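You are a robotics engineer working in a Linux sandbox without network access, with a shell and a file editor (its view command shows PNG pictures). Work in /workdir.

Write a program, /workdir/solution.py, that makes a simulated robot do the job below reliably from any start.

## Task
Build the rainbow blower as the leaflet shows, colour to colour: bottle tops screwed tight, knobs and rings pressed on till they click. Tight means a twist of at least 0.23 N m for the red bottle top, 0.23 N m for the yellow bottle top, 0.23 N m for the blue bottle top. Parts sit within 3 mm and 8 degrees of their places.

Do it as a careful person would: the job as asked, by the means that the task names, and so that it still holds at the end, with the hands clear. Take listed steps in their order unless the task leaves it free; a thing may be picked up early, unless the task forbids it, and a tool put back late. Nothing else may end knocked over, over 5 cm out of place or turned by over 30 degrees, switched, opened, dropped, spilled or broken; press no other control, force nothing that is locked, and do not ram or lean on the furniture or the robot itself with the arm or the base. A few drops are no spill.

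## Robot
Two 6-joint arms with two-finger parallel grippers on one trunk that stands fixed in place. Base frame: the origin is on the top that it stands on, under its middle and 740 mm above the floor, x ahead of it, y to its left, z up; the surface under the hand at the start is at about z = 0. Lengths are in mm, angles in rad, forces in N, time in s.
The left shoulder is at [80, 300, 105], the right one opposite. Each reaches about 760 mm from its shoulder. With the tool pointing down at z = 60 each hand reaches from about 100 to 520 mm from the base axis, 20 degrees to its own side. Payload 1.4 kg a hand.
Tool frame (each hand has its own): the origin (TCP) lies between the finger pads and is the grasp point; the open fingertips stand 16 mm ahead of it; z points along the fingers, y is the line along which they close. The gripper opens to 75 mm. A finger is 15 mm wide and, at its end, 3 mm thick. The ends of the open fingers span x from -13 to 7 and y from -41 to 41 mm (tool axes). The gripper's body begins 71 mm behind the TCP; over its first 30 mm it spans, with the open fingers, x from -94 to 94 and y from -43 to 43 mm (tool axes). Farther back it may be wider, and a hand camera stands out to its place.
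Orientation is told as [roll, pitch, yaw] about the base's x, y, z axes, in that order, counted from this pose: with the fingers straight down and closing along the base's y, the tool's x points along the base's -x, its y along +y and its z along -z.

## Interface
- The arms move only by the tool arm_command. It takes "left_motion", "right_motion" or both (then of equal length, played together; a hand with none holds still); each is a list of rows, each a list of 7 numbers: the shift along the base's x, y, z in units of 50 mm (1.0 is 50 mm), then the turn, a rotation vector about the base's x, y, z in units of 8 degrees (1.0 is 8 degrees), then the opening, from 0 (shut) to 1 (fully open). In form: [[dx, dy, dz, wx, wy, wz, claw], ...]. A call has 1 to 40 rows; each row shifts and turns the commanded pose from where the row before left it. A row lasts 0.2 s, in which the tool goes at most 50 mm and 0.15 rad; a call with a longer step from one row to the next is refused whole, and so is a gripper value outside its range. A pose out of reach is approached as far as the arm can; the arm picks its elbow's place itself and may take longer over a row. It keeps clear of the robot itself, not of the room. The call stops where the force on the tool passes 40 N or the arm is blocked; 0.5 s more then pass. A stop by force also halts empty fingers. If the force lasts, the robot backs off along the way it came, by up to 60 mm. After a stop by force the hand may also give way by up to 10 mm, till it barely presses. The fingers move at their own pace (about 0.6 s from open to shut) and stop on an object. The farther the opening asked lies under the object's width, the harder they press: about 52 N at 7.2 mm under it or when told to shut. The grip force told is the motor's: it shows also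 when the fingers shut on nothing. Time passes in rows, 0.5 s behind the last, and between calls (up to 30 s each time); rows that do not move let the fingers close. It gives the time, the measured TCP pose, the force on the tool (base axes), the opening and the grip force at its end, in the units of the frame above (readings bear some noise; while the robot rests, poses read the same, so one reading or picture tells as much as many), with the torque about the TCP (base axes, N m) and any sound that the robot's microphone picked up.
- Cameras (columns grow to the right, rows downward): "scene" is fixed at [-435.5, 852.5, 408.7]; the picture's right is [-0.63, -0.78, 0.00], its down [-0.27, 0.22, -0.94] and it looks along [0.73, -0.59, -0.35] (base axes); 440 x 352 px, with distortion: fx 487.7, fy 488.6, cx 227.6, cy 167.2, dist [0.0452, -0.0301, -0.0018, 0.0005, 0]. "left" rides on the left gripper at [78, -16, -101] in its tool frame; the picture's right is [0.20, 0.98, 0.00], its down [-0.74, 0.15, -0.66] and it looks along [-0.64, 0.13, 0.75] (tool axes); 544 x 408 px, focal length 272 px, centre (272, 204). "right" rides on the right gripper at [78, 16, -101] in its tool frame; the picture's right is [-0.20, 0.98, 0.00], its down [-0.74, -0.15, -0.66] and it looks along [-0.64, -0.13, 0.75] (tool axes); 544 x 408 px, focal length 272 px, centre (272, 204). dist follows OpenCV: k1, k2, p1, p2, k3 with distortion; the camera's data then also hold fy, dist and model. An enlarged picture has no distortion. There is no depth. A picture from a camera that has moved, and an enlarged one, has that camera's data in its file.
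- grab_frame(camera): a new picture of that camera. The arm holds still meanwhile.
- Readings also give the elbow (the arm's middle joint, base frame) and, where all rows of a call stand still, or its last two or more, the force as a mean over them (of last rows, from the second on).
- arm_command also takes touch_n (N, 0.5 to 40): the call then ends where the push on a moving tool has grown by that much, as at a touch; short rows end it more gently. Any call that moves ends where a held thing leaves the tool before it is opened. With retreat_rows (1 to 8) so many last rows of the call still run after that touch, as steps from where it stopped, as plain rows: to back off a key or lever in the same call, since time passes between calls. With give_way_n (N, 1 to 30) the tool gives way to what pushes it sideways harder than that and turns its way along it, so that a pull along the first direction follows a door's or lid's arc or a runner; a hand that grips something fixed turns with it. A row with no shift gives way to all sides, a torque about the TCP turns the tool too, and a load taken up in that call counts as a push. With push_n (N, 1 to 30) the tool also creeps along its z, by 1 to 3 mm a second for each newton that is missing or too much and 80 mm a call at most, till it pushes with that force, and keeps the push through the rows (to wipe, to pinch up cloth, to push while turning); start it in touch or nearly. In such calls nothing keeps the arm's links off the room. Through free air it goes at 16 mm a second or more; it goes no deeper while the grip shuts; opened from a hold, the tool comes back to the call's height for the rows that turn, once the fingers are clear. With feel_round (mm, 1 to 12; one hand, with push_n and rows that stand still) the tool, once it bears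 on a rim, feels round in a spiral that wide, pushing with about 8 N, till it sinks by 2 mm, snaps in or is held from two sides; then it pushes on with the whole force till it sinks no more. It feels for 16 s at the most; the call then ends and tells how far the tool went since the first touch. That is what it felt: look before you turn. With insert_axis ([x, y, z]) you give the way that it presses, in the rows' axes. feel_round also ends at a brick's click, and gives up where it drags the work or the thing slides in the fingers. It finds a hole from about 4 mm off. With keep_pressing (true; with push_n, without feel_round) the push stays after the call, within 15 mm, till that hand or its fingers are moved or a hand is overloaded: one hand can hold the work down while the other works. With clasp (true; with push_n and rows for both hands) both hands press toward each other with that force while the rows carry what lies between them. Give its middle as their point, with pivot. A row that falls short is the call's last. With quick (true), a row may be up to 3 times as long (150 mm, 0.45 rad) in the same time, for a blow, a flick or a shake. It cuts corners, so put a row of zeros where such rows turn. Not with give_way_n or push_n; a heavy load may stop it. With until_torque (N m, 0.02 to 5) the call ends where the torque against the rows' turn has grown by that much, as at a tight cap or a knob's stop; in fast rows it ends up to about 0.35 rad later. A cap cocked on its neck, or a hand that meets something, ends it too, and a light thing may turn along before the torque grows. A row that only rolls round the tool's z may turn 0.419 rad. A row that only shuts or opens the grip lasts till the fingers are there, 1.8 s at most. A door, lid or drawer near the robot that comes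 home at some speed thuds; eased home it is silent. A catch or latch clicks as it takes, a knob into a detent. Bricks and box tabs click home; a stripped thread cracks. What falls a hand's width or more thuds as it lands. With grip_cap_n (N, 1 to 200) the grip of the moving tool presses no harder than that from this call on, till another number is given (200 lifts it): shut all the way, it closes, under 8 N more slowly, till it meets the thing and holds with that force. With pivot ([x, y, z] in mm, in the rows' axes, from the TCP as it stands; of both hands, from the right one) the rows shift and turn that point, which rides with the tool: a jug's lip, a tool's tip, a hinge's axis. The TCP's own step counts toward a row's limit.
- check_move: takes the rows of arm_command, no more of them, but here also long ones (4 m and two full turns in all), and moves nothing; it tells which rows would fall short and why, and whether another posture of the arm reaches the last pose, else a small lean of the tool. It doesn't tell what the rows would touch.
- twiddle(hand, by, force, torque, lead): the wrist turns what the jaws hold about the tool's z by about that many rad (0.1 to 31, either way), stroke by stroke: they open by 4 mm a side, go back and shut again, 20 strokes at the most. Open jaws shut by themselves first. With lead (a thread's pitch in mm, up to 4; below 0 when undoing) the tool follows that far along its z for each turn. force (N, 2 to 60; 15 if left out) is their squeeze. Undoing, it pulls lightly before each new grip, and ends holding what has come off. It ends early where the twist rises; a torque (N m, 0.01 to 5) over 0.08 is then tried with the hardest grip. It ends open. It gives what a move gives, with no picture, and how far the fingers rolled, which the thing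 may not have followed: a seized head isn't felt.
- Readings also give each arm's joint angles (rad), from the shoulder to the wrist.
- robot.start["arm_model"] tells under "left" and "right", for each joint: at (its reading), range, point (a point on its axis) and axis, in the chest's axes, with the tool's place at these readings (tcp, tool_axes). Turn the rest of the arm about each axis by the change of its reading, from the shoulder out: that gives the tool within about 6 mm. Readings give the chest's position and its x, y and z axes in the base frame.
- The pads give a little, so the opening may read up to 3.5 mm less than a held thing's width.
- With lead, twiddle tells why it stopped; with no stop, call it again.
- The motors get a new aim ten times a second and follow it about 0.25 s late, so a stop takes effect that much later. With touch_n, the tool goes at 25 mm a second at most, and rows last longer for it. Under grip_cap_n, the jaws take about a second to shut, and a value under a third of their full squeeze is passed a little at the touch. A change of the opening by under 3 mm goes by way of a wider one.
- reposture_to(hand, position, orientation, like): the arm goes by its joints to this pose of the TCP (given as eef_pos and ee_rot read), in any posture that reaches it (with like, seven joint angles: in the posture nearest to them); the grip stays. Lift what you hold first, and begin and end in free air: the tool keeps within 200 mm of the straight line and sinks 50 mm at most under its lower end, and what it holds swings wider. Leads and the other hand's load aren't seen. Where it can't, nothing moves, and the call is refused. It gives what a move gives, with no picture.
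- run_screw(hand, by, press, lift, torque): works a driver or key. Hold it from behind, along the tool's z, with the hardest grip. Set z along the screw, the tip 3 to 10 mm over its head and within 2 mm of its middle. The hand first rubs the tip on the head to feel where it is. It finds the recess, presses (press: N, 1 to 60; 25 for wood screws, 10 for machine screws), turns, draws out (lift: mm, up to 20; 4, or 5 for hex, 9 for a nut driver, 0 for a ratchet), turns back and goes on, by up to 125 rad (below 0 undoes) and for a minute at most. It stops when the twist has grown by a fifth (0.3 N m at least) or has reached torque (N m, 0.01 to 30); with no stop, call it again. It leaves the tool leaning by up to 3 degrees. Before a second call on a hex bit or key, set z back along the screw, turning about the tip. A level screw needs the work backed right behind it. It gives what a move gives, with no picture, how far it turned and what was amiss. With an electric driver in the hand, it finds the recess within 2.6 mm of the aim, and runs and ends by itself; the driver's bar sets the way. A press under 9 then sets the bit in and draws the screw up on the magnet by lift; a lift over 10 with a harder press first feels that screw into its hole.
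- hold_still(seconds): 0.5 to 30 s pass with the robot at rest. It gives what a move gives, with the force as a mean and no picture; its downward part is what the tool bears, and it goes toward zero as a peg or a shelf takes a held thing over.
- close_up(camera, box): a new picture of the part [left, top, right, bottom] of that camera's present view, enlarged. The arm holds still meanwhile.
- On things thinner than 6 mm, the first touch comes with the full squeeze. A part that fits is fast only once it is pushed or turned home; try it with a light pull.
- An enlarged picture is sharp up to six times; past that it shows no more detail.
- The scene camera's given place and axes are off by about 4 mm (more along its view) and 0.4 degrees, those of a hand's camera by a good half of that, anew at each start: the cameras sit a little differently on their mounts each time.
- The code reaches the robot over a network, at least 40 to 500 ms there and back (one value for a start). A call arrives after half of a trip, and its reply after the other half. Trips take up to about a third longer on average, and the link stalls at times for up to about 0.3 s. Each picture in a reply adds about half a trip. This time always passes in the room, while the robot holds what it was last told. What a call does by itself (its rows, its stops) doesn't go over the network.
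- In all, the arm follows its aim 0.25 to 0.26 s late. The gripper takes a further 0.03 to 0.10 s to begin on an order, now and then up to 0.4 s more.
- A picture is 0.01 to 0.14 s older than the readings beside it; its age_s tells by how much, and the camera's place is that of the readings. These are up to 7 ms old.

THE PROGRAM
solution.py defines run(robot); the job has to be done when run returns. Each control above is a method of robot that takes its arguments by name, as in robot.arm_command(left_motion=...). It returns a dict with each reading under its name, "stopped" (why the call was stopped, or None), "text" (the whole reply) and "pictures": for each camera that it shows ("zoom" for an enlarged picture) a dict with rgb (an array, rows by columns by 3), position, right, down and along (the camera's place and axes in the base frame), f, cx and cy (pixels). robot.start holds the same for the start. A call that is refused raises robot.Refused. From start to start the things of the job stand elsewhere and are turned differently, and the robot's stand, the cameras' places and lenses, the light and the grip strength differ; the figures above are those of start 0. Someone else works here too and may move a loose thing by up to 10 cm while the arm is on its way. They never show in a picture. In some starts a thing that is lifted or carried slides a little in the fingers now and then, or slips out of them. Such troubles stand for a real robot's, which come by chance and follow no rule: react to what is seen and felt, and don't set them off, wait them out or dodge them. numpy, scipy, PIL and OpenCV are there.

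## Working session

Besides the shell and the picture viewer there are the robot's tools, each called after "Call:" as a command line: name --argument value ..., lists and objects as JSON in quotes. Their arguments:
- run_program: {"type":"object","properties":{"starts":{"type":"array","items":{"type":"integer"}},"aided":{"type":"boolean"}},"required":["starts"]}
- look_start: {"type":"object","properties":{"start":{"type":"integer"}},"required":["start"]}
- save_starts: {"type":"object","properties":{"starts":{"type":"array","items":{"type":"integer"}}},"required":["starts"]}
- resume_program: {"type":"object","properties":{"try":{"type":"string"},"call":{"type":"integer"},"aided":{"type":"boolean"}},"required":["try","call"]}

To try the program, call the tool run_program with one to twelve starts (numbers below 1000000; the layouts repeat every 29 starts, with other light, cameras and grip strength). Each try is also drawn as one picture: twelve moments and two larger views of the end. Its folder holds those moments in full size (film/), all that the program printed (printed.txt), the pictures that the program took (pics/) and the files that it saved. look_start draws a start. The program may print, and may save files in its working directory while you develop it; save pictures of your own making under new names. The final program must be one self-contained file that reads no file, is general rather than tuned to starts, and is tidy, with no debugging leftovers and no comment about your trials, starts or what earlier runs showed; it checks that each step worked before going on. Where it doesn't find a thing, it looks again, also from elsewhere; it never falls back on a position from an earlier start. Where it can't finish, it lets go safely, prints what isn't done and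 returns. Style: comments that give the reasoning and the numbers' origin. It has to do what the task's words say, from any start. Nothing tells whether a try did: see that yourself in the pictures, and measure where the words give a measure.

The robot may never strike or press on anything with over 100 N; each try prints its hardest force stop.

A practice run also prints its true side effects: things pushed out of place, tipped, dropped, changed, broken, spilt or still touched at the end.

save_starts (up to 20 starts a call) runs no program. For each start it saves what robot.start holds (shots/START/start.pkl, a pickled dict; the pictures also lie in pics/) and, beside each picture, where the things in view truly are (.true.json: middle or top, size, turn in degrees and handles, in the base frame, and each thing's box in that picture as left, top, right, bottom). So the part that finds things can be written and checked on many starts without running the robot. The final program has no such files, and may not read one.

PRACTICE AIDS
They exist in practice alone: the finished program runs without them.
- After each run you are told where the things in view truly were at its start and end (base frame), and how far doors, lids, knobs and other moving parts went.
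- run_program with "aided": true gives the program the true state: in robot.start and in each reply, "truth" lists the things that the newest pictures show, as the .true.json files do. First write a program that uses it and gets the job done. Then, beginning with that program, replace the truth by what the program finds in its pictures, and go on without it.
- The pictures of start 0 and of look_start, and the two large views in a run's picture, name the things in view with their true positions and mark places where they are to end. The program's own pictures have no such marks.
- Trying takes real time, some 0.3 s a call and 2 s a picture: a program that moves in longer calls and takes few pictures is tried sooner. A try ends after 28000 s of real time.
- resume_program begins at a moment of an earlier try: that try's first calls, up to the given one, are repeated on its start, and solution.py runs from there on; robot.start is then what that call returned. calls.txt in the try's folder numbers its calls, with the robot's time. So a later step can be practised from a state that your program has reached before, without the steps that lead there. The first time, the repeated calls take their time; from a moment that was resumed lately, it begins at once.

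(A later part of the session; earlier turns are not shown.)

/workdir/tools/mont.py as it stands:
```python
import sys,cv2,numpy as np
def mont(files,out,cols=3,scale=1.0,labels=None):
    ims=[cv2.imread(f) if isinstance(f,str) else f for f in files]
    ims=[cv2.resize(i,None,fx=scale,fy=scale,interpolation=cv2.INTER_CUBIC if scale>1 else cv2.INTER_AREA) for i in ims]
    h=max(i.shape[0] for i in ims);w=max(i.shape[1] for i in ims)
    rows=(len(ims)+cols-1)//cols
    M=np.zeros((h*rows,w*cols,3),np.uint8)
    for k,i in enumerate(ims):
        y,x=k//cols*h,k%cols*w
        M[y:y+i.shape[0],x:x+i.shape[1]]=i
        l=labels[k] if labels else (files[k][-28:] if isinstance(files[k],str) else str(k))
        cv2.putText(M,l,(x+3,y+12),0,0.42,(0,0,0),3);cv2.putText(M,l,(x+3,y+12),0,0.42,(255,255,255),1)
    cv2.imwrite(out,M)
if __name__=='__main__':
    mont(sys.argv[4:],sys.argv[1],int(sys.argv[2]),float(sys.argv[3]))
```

```bash
cd /workdir; ls -R runs/003_start6; cat runs/003_start6/printed.txt | cut -c1-700 | head -20; cat runs/003_start6/calls.txt; python3 tools/mont.py view/a.png 3 1 runs/003_start6/pics/*zoom*.png
```

```text
runs/003_start6:
calls.txt
film
film.png
pics
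printed.txt
solution.py

runs/003_start6/film:
00_0s.png
01_0s.png
02_0s.png
03_0s.png
04_0s.png
05_0s.png
06_1s.png
07_1s.png
08_1s.png
09_1s.png
10_1s.png
11_1s.png

runs/003_start6/pics:
000_left.json
000_left.png
000_right.json
000_right.png
000_scene.json
000_scene.png
001_zoom.json
001_zoom.png
002_zoom.json
002_zoom.png
003_zoom.json
003_zoom.png
004_zoom.json
004_zoom.png
005_zoom.json
005_zoom.png
006_zoom.json
006_zoom.png
007_zoom.json
007_zoom.png
008_zoom.json
008_zoom.png
009_zoom.json
009_zoom.png
010_zoom.json
010_zoom.png
2.46 times; it has an f, cx and cy of its own {'position': array([ -32.7,  -50.9, 1051.2]), 'right': array([ 0.5573, -0.8303,  0.    ]), 'down': array([-0.771 , -0.5175, -0.371 ]), 'along': array([ 0.3081,  0.2068, -0.9286]), 'f': 935.2, 'cx': -29.5, 'cy': 406.6, 'age_s': 0.091, 'rgb': (351, 440, 3)}
5.53 times; it has an f, cx and cy of its own {'position': array([ -32.7,  -50.9, 1051.2]), 'right': array([ 0.5573, -0.8303,  0.    ]), 'down': array([-0.771 , -0.5175, -0.371 ]), 'along': array([ 0.3081,  0.2068, -0.9286]), 'f': 2101.5, 'cx': -95.3, 'cy': 860.8, 'age_s': 0.104, 'rgb': (351, 440, 3)}
5.53 times; it has an f, cx and cy of its own {'position': array([ -32.7,  -50.9, 1051.2]), 'right': array([ 0.5573, -0.8303,  0.    ]), 'down': array([-0.771 , -0.5175, -0.371 ]), 'along': array([ 0.3081,  0.2068, -0.9286]), 'f': 2100.5, 'cx': -314.1, 'cy': 777.9, 'age_s': 0.06, 'rgb': (351, 440, 3)}
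5.19 times; it has an f, cx and cy of its own {'position': array([ -32.7,  -50.9, 1051.2]), 'right': array([ 0.5573, -0.8303,  0.    ]), 'down': array([-0.771 , -0.5175, -0.371 ]), 'along': array([ 0.3081,  0.2068, -0.9286]), 'f': 1972.7, 'cx': -525.2, 'cy': 602.0, 'age_s': 0.073, 'rgb': (351, 440, 3)}
5.52 times; it has an f, cx and cy of its own {'position': array([ -32.7,  -50.9, 1051.2]), 'right': array([ 0.5573, -0.8303,  0.    ]), 'down': array([-0.771 , -0.5175, -0.371 ]), 'along': array([ 0.3081,  0.2068, -0.9286]), 'f': 2097.1, 'cx': -40.4, 'cy': 669.5, 'age_s': 0.106, 'rgb': (351, 440, 3)}
5.51 times; it has an f, cx and cy of its own {'position': array([ -32.7,  -50.9, 1051.2]), 'right': array([ 0.5573, -0.8303,  0.    ]), 'down': array([-0.771 , -0.5175, -0.371 ]), 'along': array([ 0.3081,  0.2068, -0.9286]), 'f': 2095.0, 'cx': -259.5, 'cy': 559.3, 'age_s': 0.052, 'rgb': (351, 440, 3)}
5.51 times; it has an f, cx and cy of its own {'position': array([ -32.7,  -50.9, 1051.2]), 'right': array([ 0.5573, -0.8303,  0.    ]), 'down': array([-0.771 , -0.5175, -0.371 ]), 'along': array([ 0.3081,  0.2068, -0.9286]), 'f': 2092.2, 'cx': -449.4, 'cy': 421.8, 'age_s': 0.085, 'rgb': (351, 440, 3)}
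3.66 times; it has an f, cx and cy of its own {'position': array([ -32.7,  -50.9, 1051.2]), 'right': array([ 0.5573, -0.8303,  0.    ]), 'down': array([-0.771 , -0.5175, -0.371 ]), 'along': array([ 0.3081,  0.2068, -0.9286]), 'f': 1391.7, 'cx': 120.0, 'cy': 135.7, 'age_s': 0.108, 'rgb': (351, 440, 3)}
7.32 times; it has an f, cx and cy of its own {'position': array([ -32.7,  -50.9, 1051.2]), 'right': array([ 0.5573, -0.8303,  0.    ]), 'down': array([-0.771 , -0.5175, -0.371 ]), 'along': array([ 0.3081,  0.2068, -0.9286]), 'f': 2781.1, 'cx': 239.3, 'cy': 235.1, 'age_s': 0.075, 'rgb': (351, 440, 3)}
7.32 times; it has an f, cx and cy of its own {'position': array([ -32.7,  -50.9, 1051.2]), 'right': array([ 0.5573, -0.8303,  0.    ]), 'down': array([-0.771 , -0.5175, -0.371 ]), 'along': array([ 0.3081,  0.2068, -0.9286]), 'f': 2781.1, 'cx': -126.5, 'cy': -20.3, 'age_s': 0.078, 'rgb': (351, 440, 3)}
dict_keys(['stopped', 'text', '7.32 times; it has an f, cx and cy of its own', 'truth', 'pictures'])
[{'name': 'air box', 'centre': [326.0, 100.0, 23.0], 'size': [290.0, 120.0, 46.0], 'yaw': -88.0, 'tilt': 0, 'foot_top_z': [0.0, 46.0]}, {'name': 'check valve', 'centre': [508.0, 53.0, 14.0], 'size': [27.0, 27.0, 28.0], 'yaw': 173.0, 'tilt': 0, 'foot_top_z': [0.0, 28.0]}, {'name': 'red terry pad', 'centre': [403.0, -281.0, 7.0], 'size': [52.0, 52.0, 13.0], 'yaw': 20.0, 'tilt': 0, 'foot_top_z': [0.0, 13.0]}, {'name': 'check valve', 'centre': [318.0, 334.0, 14.0], 'size': [27.0, 27.0, 28.0], 'yaw': 95.0, 'tilt': 0, 'foot_top_z': [0.0, 28.0]}, {'name': 'yellow terry pad', 'centre': [410.0, -139.0, 7.0], 'size': [52.0, 52.0, 13.0], 'yaw': -167.0, 'tilt': 0, 'foot_top_z': [0.0, 13.0]}, {'name': 'c
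['Refused', '__class__', '__delattr__', '__dict__', '__dir__', '__doc__', '__eq__', '__firstlineno__', '__format__', '__ge__', '__getattr__', '__getattribute__', '__getstate__', '__gt__', '__hash__', '__init__', '__init_subclass__', '__le__', '__lt__', '__module__', '__ne__', '__new__', '__reduce__', '__reduce_ex__', '__repr__', '__setattr__', '__sizeof__', '__static_attributes__', '__str__', '__subclasshook__', '__weakref__', '_answer', '_n', 'start']
1 0.0 s close_up
2 0.1 s close_up
3 0.2 s close_up
4 0.3 s close_up
5 0.4 s close_up
6 0.5 s close_up
7 0.6 s close_up
8 0.7 s close_up
9 0.8 s close_up
10 0.8 s close_up
```

View /workdir/view/a.png

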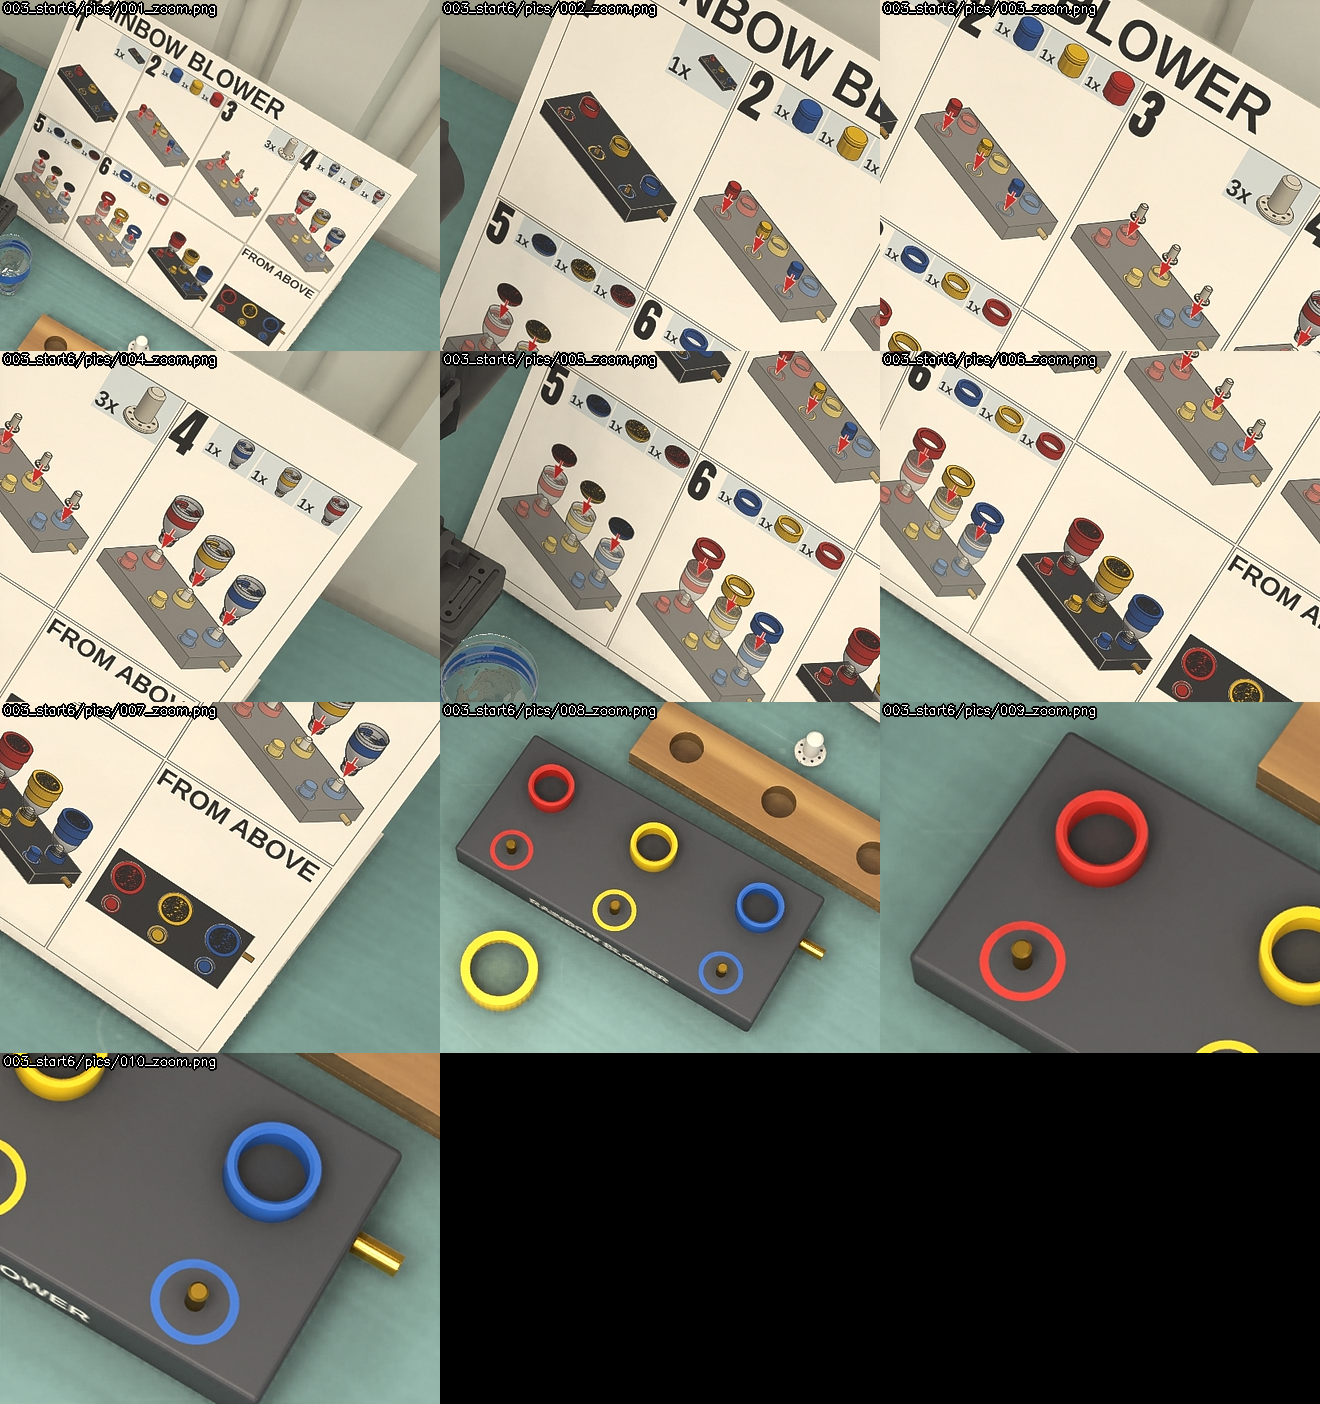

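View /workdir/runs/003_start6/film.png

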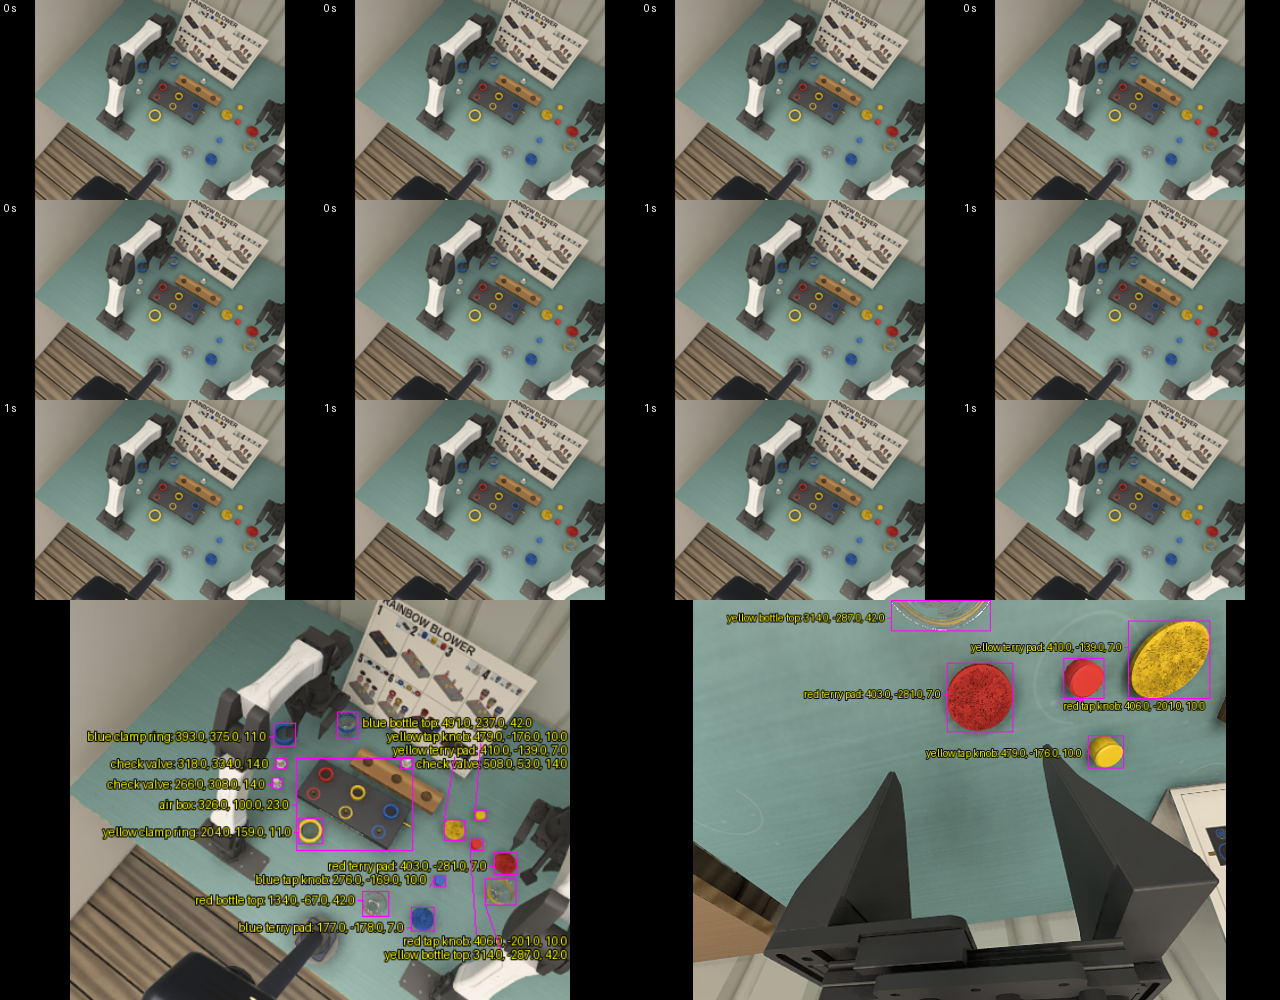

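```bash
cd /workdir; cat > solution.py <<'E'
import numpy as np, time
def zoom(robot,cam,t,k=6):
    b=t['box']; cx,cy=(b[0]+b[2])/2,(b[1]+b[3])/2
    W,H=(440,352) if cam=='scene' else (544,408)
    s=max((b[2]-b[0]+8)/W,(b[3]-b[1]+8)/H,1/8)
    x0=min(max(cx-W*s/2,0),W-W*s); y0=min(max(cy-H*s/2,0),H-H*s)
    t0=time.time()
    r=robot.close_up(camera=cam,box=[x0,y0,x0+W*s,y0+H*s])
    print(cam,t['name'],t['centre'],time.time()-t0)
def run(robot):
    for cam in ('scene',):
        r=robot.grab_frame(camera=cam)
        print(r.keys())
        for t in r['truth']:
            if 'box' in t and t['name']!='leaflet': zoom(robot,cam,t)
    robot.close_up(camera='scene',box=[100,0,260,128])
    robot.close_up(camera='scene',box=[290,0,440,120])
    t0=time.time()
    r=robot.arm_command(left_motion=[[0,0,0,0,0,0,1]]*2)
    print(time.time()-t0,r['text'],r['pictures'].keys())
    r=robot.check_move(left_motion=[[0,0,2,0,0,0,1]])
    print(r)
E
```

```text
(no output)
```

Call:
run_program --starts '[0]' --aided true

```text
start 0: the program ran to its end; ended at 2 s after 5 calls; force stops 0; side effects: none; picture: runs/004_start0/film.png
truly, at the start (base frame, mm): air box middle [309.0, 223.0, 23.0], turned -94.0 degrees; check valve middle [152.0, 439.0, 14.0], turned -10.0 degrees; red terry pad middle [261.0, -152.0, 7.0], turned 54.0 degrees; check valve middle [135.0, 576.0, 14.0], turned 124.0 degrees; yellow terry pad middle [421.0, -127.0, 7.0], turned -45.0 degrees; check valve middle [343.0, 529.0, 14.0], turned 175.0 degrees; blue terry pad middle [540.0, 328.0, 7.0], turned 107.0 degrees; red tap knob middle [189.0, -19.0, 10.0], turned -176.0 degrees; red bottle top middle [174.0, 278.0, 42.0], turned -159.0 degrees; red clamp ring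 middle [335.0, 436.0, 11.0], turned -141.0 degrees; yellow tap knob middle [317.0, -59.0, 10.0], turned -84.0 degrees; yellow bottle top middle [124.0, 31.0, 42.0], turned 133.0 degrees; yellow clamp ring middle [67.0, 481.0, 11.0], turned 15.0 degrees; blue tap knob middle [110.0, -39.0, 10.0], turned 144.0 degrees; blue bottle top middle [484.0, 31.0, 42.0], turned 80.0 degrees; blue clamp ring middle [422.0, 543.0, 11.0], turned 27.0 degrees
truly, at the end (base frame, mm): air box middle [309.0, 223.0, 23.0], turned -94.0 degrees; check valve middle [152.0, 439.0, 14.0], turned -10.0 degrees; red terry pad middle [261.0, -152.0, 7.0], turned 54.0 degrees; check valve middle [135.0, 576.0, 14.0], turned 124.0 degrees; yellow terry pad middle [421.0, -127.0, 7.0], turned -45.0 degrees; check valve middle [343.0, 529.0, 14.0], turned 175.0 degrees; blue terry pad middle [540.0, 328.0, 7.0], turned 107.0 degrees; red tap knob middle [189.0, -19.0, 10.0], turned -176.0 degrees; red bottle top middle [174.0, 278.0, 42.0], turned -159.0 degrees; red clamp ring middle [335.0, 436.0, 11.0], turned -141.0 degrees; yellow tap knob middle [317.0, -59.0, 10.0], turned -84.0 degrees; yellow bottle top middle [124.0, 31.0, 42.0], turned 133.0 degrees; yellow clamp ring middle [67.0, 481.0, 11.0], turned 15.0 degrees; blue tap knob middle [110.0, -39.0, 10.0], turned 144.0 degrees; blue bottle top middle [484.0, 31.0, 42.0], turned 80.0 degrees; blue clamp ring middle [422.0, 543.0, 11.0], turned 27.0 degrees
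left hand would fall short': 'row 1 (row 1: joint 4 at its end (1 is at the shoulder); short by 67.0 mm and 0.0 rad; no clear posture reaches the last pose from here; it does with the tool turned by [0.0, -0.262, 0.0] rad about the base axes)', 'truth': [{'name': 'air box', 'centre': [309.0, 223.0, 23.0], 'size': [290.0, 120.0, 46.0], 'yaw': -94.0, 'tilt': 0, 'foot_top_z': [0.0, 46.0]}, {'name': 'check valve', 'centre': [152.0, 439.0, 14.0], 'size': [27.0, 27.0, 28.0], 'yaw': -10.0, 'tilt': 0, 'foot_top_z': [0.0, 28.0]}, {'name': 'red terry pad', 'centre': [261.0, -152.0, 7.0], 'size': [52.0, 52.0, 13.0], 'yaw': 54.0, 'tilt': 0, 'foot_top_z': [0.0, 13.0]}, {'name': 'check valve', 'centre': [135.0, 576.0, 14.0], 'size': [27.0, 27.0, 28.0], 'yaw': 124.0, 'tilt': 0, 'foot_top_z': [0.0, 28.0]}, {'name': 'yellow terry pad', 'centre': [421.0, -127.0, 7.0], 'size': [52.0, 52.0, 13.0], 'yaw': -45.0, 'tilt': 0, 'foot_top_z': [0.0, 13.0]}, {'name': 'check valve', 'centre': [343.0, 529.0, 14.0], 'size': [27.0, 27.0, 28.0], 'yaw': 175.0, 'tilt': 0, 'foot_top_z': [0.0, 28.0]}, {'name': 'blue terry pad', 'centre': [540.0, 328.0, 7.0], 'size': [52.0, 52.0, 13.0], 'yaw': 107.0, 'tilt': 0, 'foot_top_z': [0.0, 13.0]}, {'name': 'red tap knob', 'centre': [189.0, -19.0, 10.0], 'size': [24.0, 24.0, 20.0], 'yaw': -176.0, 'tilt': 0, 'foot_top_z': [0.0, 20.0]}, {'name': 'red bottle top', 'centre': [174.0, 278.0, 42.0], 'size': [53.0, 53.0, 84.0], 'yaw': -159.0, 'tilt': 0, 'foot_top_z': [0.0, 84.0]}, {'name': 'red clamp ring', 'centre': [335.0, 436.0, 11.0], 'size': [60.0, 60.0, 21.0], 'yaw': -141.0, 'tilt': 0, 'foot_top_z': [0.0, 21.0]}, {'name': 'yellow tap knob', 'centre': [317.0, -59.0, 10.0], 'size': [24.0, 24.0, 20.0], 'yaw': -84.0, 'tilt': 0, 'foot_top_z': [0.0, 20.0]}, {'name': 'yellow bottle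 top', 'centre': [124.0, 31.0, 42.0], 'size': [53.0, 53.0, 84.0], 'yaw': 133.0, 'tilt': 0, 'foot_top_z': [0.0, 84.0]}, {'name': 'yellow clamp ring', 'centre': [67.0, 481.0, 11.0], 'size': [60.0, 60.0, 21.0], 'yaw': 15.0, 'tilt': 0, 'foot_top_z': [0.0, 21.0]}, {'name': 'blue tap knob', 'centre': [110.0, -39.0, 10.0], 'size': [24.0, 24.0, 20.0], 'yaw': 144.0, 'tilt': 0, 'foot_top_z': [0.0, 20.0]}, {'name': 'blue bottle top', 'centre': [484.0, 31.0, 42.0], 'size': [53.0, 53.0, 84.0], 'yaw': 80.0, 'tilt': 0, 'foot_top_z': [0.0, 84.0]}, {'name': 'blue clamp ring', 'centre': [422.0, 543.0, 11.0], 'size': [60.0, 60.0, 21.0], 'yaw': 27.0, 'tilt': 0, 'foot_top_z': [0.0, 21.0]}], 'pictures': {}}
```

```bash
cd /workdir; cat runs/004_start0/printed.txt | cut -c1-900 | head -40; cat runs/004_start0/calls.txt; ls runs/004_start0/pics; python3 tools/mont.py view/a.png 2 2 runs/004_start0/pics/*zoom*.png
```

```text
dict_keys(['stopped', 'text', 'taken', 'truth', 'pictures'])
0.7617337703704834 time_s: 1.5
left_eef_pos: [398.2, 296.0, 116.2]
left_ee_rot: [-0.007, 0.012, 0.002]
left_force: [-0.2, -0.1, 0.0]
left_mean force: [-0.19, -0.2, 0.12]
left_torque: [-0.03, 0.05, 0.01]
left_opening: 75.3
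left_gripper_force: 0.0
left_joint angles: [0.007, 0.442, 0.0, 1.319, 1.393, 1.564, 0.009]
left_elbow: [193.9, 298.7, 346.1]
right_eef_pos: [395.5, -295.8, 122.2]
right_ee_rot: [0.007, 0.035, 0.0]
right_force: [-1.3, 1.0, -0.7]
right_mean force: [0.14, 0.08, 0.04]
right_torque: [0.02, -0.02, -0.01]
right_opening: 74.7
right_gripper_force: 0.0
right_joint angles: [0.009, 0.457, 0.0, 1.279, 1.442, 1.564, 0.009]
right_elbow: [196.1, -297.3, 340.3]
left joints allow a turn about the tool's z of: [2.094, -2.094]
chest position: [-0.1, -0.0, 104.9]
chest axes: [[1.0, 0.0, 0.0], [0.0, 1.0, 0.0], [0.0, 0.0, 1.0]] dict_keys([])
{'stopped': None, 'text': 'left hand would fall short: row 1 (row 1: joint 4 at its end (1 is at the shoulder); short by 67.0 mm and 0.0 rad; no clear posture reaches the last pose from here; it does with the tool turned by [0.0, -0.262, 0.0] rad about the base axes)', 'left hand would fall short': 'row 1 (row 1: joint 4 at its end (1 is at the shoulder); short by 67.0 mm and 0.0 rad; no clear posture reaches the last pose from here; it does with the tool turned by [0.0, -0.262, 0.0] rad about the base axes)', 'truth': [{'name': 'air box', 'centre': [309.0, 223.0, 23.0], 'size': [290.0, 120.0, 46.0], 'yaw': -94.0, 'tilt': 0, 'foot_top_z': [0.0, 46.0]}, {'name': 'check valve', 'centre': [152.0, 439.0, 14.0], 'size': [27.0, 27.0, 28.0], 'yaw': -10.0, 'tilt': 0, 'foot_top_z': [0.0, 28.0]}, {'name': 'red terry pad', 'centre': [261.0, -152.0, 7.0], 'size': [52.0, 52.0, 13.0], 'yaw': 54.0, 'ti
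1 0.1 s grab_frame
2 0.2 s close_up
3 0.4 s close_up
4 1.5 s arm_command
5 1.6 s check_move
000_left.json
000_left.png
000_right.json
000_right.png
000_scene.json
000_scene.png
001_scene.json
001_scene.png
002_zoom.json
002_zoom.png
003_zoom.json
003_zoom.png
```

View /workdir/view/a.png

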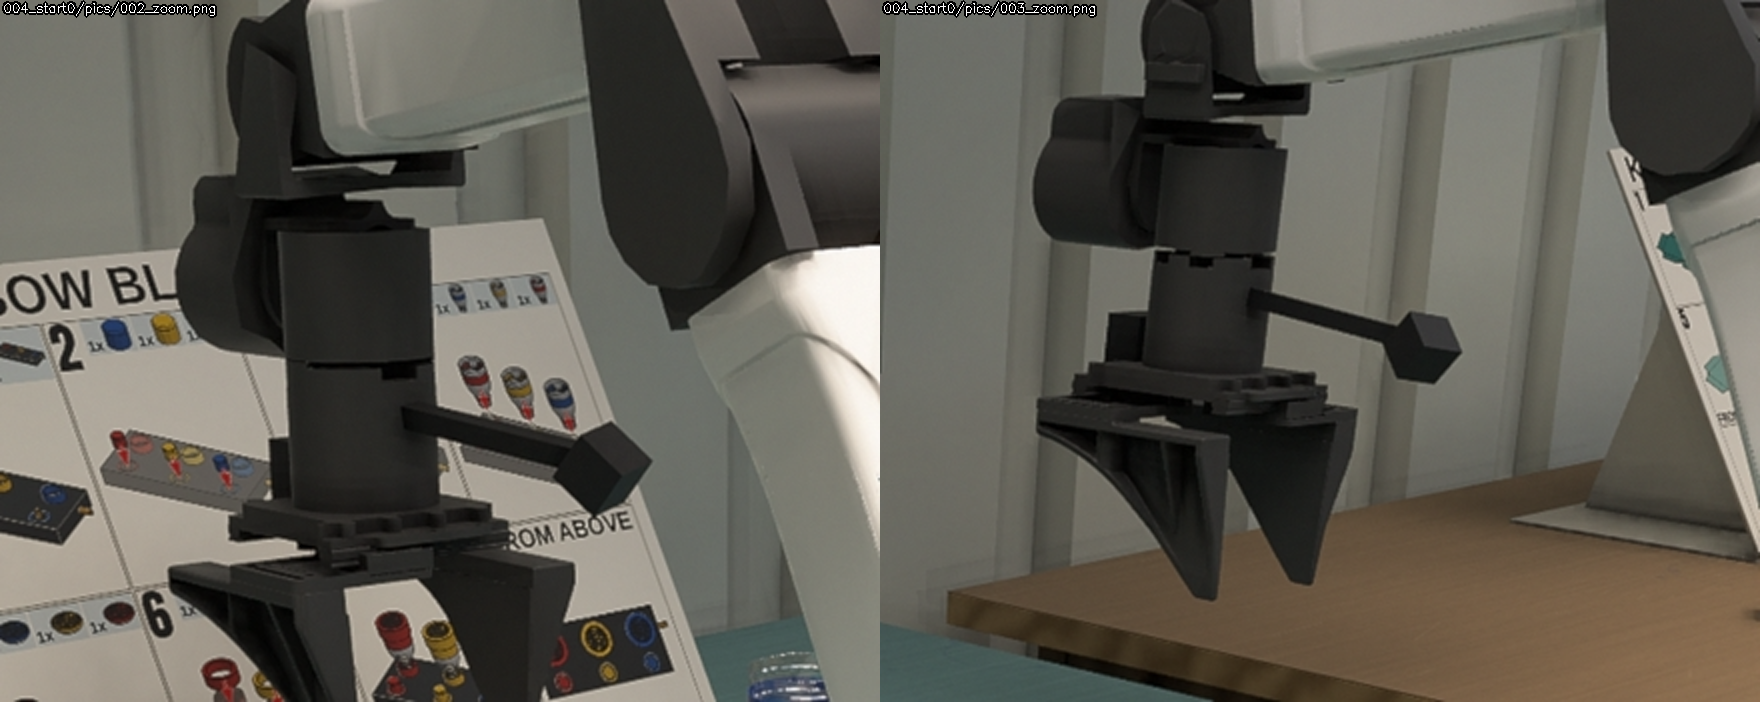

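```bash
cd /workdir; cat > solution.py <<'E'
import numpy as np, time
def proj(p,P):
    d=np.array(P,float)-p['position']
    return np.array([d@p['right'],d@p['down']])/(d@p['along'])*p['f']+[p['cx'],p['cy']], d@p['along']
def run(robot):
    p=robot.start['pictures']['scene']
    for t in robot.start['truth']:
        if t['name'] in('leaflet',): continue
        (cx,cy),d=proj(p,t['centre'])
        W,H=440,352
        s=max(1.3*max(t['size'])*p['f']/d/H,1/12)
        x0=min(max(cx-W*s/2,0),W-W*s); y0=min(max(cy-H*s/2,0),H-H*s)
        t0=time.time()
        r=robot.close_up(camera='scene',box=[x0,y0,x0+W*s,y0+H*s])
        print(t['name'],t['centre'],round(time.time()-t0,2))
E
```

```text
(no output)
```

Call:
run_program --starts '[0]' --aided true

```text
start 0: the program ran to its end; ended at 3 s after 16 calls; force stops 0; side effects: none; picture: runs/005_start0/film.png
truly, at the start (base frame, mm): air box middle [309.0, 223.0, 23.0], turned -94.0 degrees; check valve middle [152.0, 439.0, 14.0], turned -10.0 degrees; red terry pad middle [261.0, -152.0, 7.0], turned 54.0 degrees; check valve middle [135.0, 576.0, 14.0], turned 124.0 degrees; yellow terry pad middle [421.0, -127.0, 7.0], turned -45.0 degrees; check valve middle [343.0, 529.0, 14.0], turned 175.0 degrees; blue terry pad middle [540.0, 328.0, 7.0], turned 107.0 degrees; red tap knob middle [189.0, -19.0, 10.0], turned -176.0 degrees; red bottle top middle [174.0, 278.0, 42.0], turned -159.0 degrees; red clamp ring middle [335.0, 436.0, 11.0], turned -141.0 degrees; yellow tap knob middle [317.0, -59.0, 10.0], turned -84.0 degrees; yellow bottle top middle [124.0, 31.0, 42.0], turned 133.0 degrees; yellow clamp ring middle [67.0, 481.0, 11.0], turned 15.0 degrees; blue tap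 knob middle [110.0, -39.0, 10.0], turned 144.0 degrees; blue bottle top middle [484.0, 31.0, 42.0], turned 80.0 degrees; blue clamp ring middle [422.0, 543.0, 11.0], turned 27.0 degrees
truly, at the end (base frame, mm): air box middle [309.0, 223.0, 23.0], turned -94.0 degrees; check valve middle [152.0, 439.0, 14.0], turned -10.0 degrees; red terry pad middle [261.0, -152.0, 7.0], turned 54.0 degrees; check valve middle [135.0, 576.0, 14.0], turned 124.0 degrees; yellow terry pad middle [421.0, -127.0, 7.0], turned -45.0 degrees; check valve middle [343.0, 529.0, 14.0], turned 175.0 degrees; blue terry pad middle [540.0, 328.0, 7.0], turned 107.0 degrees; red tap knob middle [189.0, -19.0, 10.0], turned -176.0 degrees; red bottle top middle [174.0, 278.0, 42.0], turned -159.0 degrees; red clamp ring middle [335.0, 436.0, 11.0], turned -141.0 degrees; yellow tap knob middle [317.0, -59.0, 10.0], turned -84.0 degrees; yellow bottle top middle [124.0, 31.0, 42.0], turned 133.0 degrees; yellow clamp ring middle [67.0, 481.0, 11.0], turned 15.0 degrees; blue tap knob middle [110.0, -39.0, 10.0], turned 144.0 degrees; blue bottle top middle [484.0, 31.0, 42.0], turned 80.0 degrees; blue clamp ring middle [422.0, 543.0, 11.0], turned 27.0 degrees
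air box [309.0, 223.0, 23.0] 0.95
check valve [152.0, 439.0, 14.0] 0.53
red terry pad [261.0, -152.0, 7.0] 0.63
check valve [135.0, 576.0, 14.0] 0.47
yellow terry pad [421.0, -127.0, 7.0] 0.64
check valve [343.0, 529.0, 14.0] 0.84
blue terry pad [540.0, 328.0, 7.0] 0.93
red tap knob [189.0, -19.0, 10.0] 0.73
red bottle top [174.0, 278.0, 42.0] 0.91
red clamp ring [335.0, 436.0, 11.0] 0.66
yellow tap knob [317.0, -59.0, 10.0] 0.52
yellow bottle top [124.0, 31.0, 42.0] 0.79
yellow clamp ring [67.0, 481.0, 11.0] 0.74
blue tap knob [110.0, -39.0, 10.0] 0.59
blue bottle top [484.0, 31.0, 42.0] 0.59
blue clamp ring [422.0, 543.0, 11.0] 0.51
```

```bash
cd /workdir; python3 tools/mont.py view/a.png 4 1 runs/005_start0/pics/*zoom*.png; cat runs/005_start0/printed.txt
```

```text
air box [309.0, 223.0, 23.0] 0.95
check valve [152.0, 439.0, 14.0] 0.53
red terry pad [261.0, -152.0, 7.0] 0.63
check valve [135.0, 576.0, 14.0] 0.47
yellow terry pad [421.0, -127.0, 7.0] 0.64
check valve [343.0, 529.0, 14.0] 0.84
blue terry pad [540.0, 328.0, 7.0] 0.93
red tap knob [189.0, -19.0, 10.0] 0.73
red bottle top [174.0, 278.0, 42.0] 0.91
red clamp ring [335.0, 436.0, 11.0] 0.66
yellow tap knob [317.0, -59.0, 10.0] 0.52
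yellow bottle top [124.0, 31.0, 42.0] 0.79
yellow clamp ring [67.0, 481.0, 11.0] 0.74
blue tap knob [110.0, -39.0, 10.0] 0.59
blue bottle top [484.0, 31.0, 42.0] 0.59
blue clamp ring [422.0, 543.0, 11.0] 0.51
```

View /workdir/view/a.png

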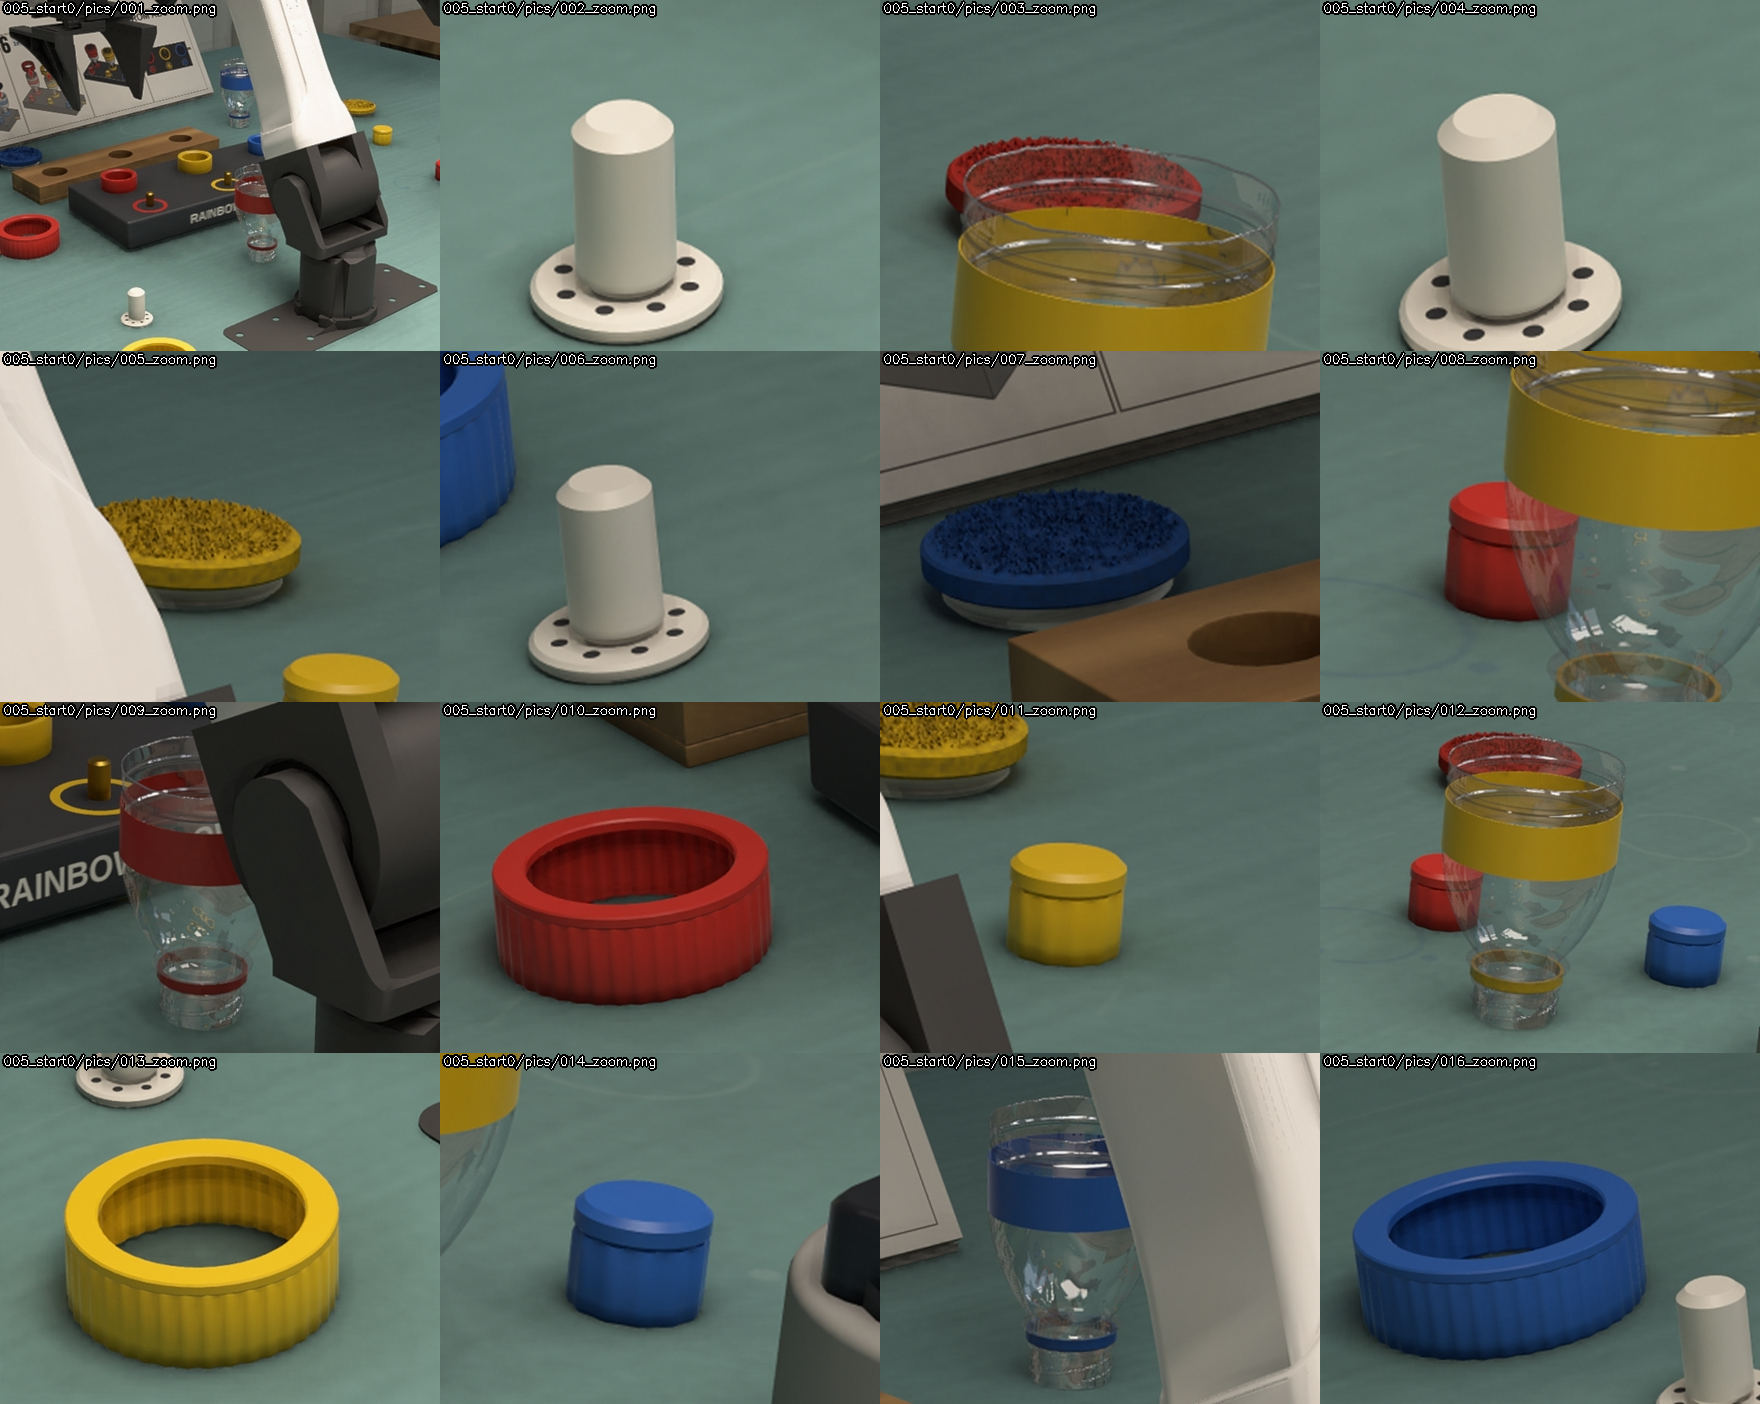

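```bash
cd /workdir; cat > tools/meas.py <<'E'
import json,cv2,numpy as np
def load(f):
    c=json.load(open(f[:-4]+'.json')); c={k:(np.array(v) if isinstance(v,list) else v) for k,v in c.items()}
    c['img']=cv2.imread(f); return c
def proj(c,P):
    d=np.asarray(P,float)-c['position']
    return np.stack([d@c['right'],d@c['down']],-1)/(d@c['along'])[...,None]*c['f']+[c['cx'],c['cy']]
def back(c,uv,z):
    d=c['along']+c['right']*(uv[0]-c['cx'])/c['f']+c['down']*(uv[1]-c['cy'])/c['f']
    return c['position']+d*(z-c['position'][2])/d[2]
def sideview(c,xy,half=35,z0=-15,z1=40,s=12):
    # picture on the vertical plane through xy facing the camera
    v=np.array([xy[0],xy[1],0])-c['position'];v[2]=0;hd=np.linalg.norm(v);v/=hd
    r=np.array([v[1],-v[0],0])
    u,z=np.meshgrid(np.arange(-half,half,1/s),np.arange(z1,z0,-1/s))
    P=np.array([xy[0],xy[1],0])+u[...,None]*r+z[...,None]*[0,0,1]
    m=proj(c,P).astype(np.float32)-0.5
    im=cv2.remap(c['img'],m[...,0],m[...,1],cv2.INTER_CUBIC)
    im=np.clip(im*1.4,0,255).astype(np.uint8)
    for k in range(-half,half+1,5):
        x=int((k+half)*s);cv2.line(im,(x,0),(x,8),(255,255,255));cv2.putText(im,str(k),(x-8,20),0,.35,(255,255,255))
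    for k in range(z0,z1+1,5):
        y=int((z1-k)*s);cv2.line(im,(0,y),(8,y),(255,255,255));cv2.putText(im,str(k),(10,y+4),0,.35,(255,255,255))
    for k in range(-half,half+1,5):
        for j in range(z0,z1+1,5):
            cv2.circle(im,(int((k+half)*s),int((z1-j)*s)),1,(255,0,255),-1)
    print('slope',c['position'][2]/hd)
    return im
E
cat > /tmp/m.py <<'E'
import sys;sys.path.insert(0,'tools')
from meas import *;from mont import mont
L=lambda k:load(f'runs/005_start0/pics/{k:03d}_zoom.png')
ims=[sideview(L(2),(152,439),25,-15,40,11),sideview(L(11),(317,-59),25,-15,40,11),sideview(L(12),(124,31),45,-15,100,6),sideview(L(7),(540,328),35,-20,35,9),sideview(L(13),(67,481),35,-25,45,9),sideview(L(15),(484,31),45,-15,100,6)]
mont(ims,'view/a.png',3)
E
python3 /tmp/m.py
```

```text
slope 0.5688811060896904
slope 0.34577427453279796
slope 0.41119478255746017
slope 0.36900764731002034
slope 0.6540091606063752
slope 0.33146213217747966
```

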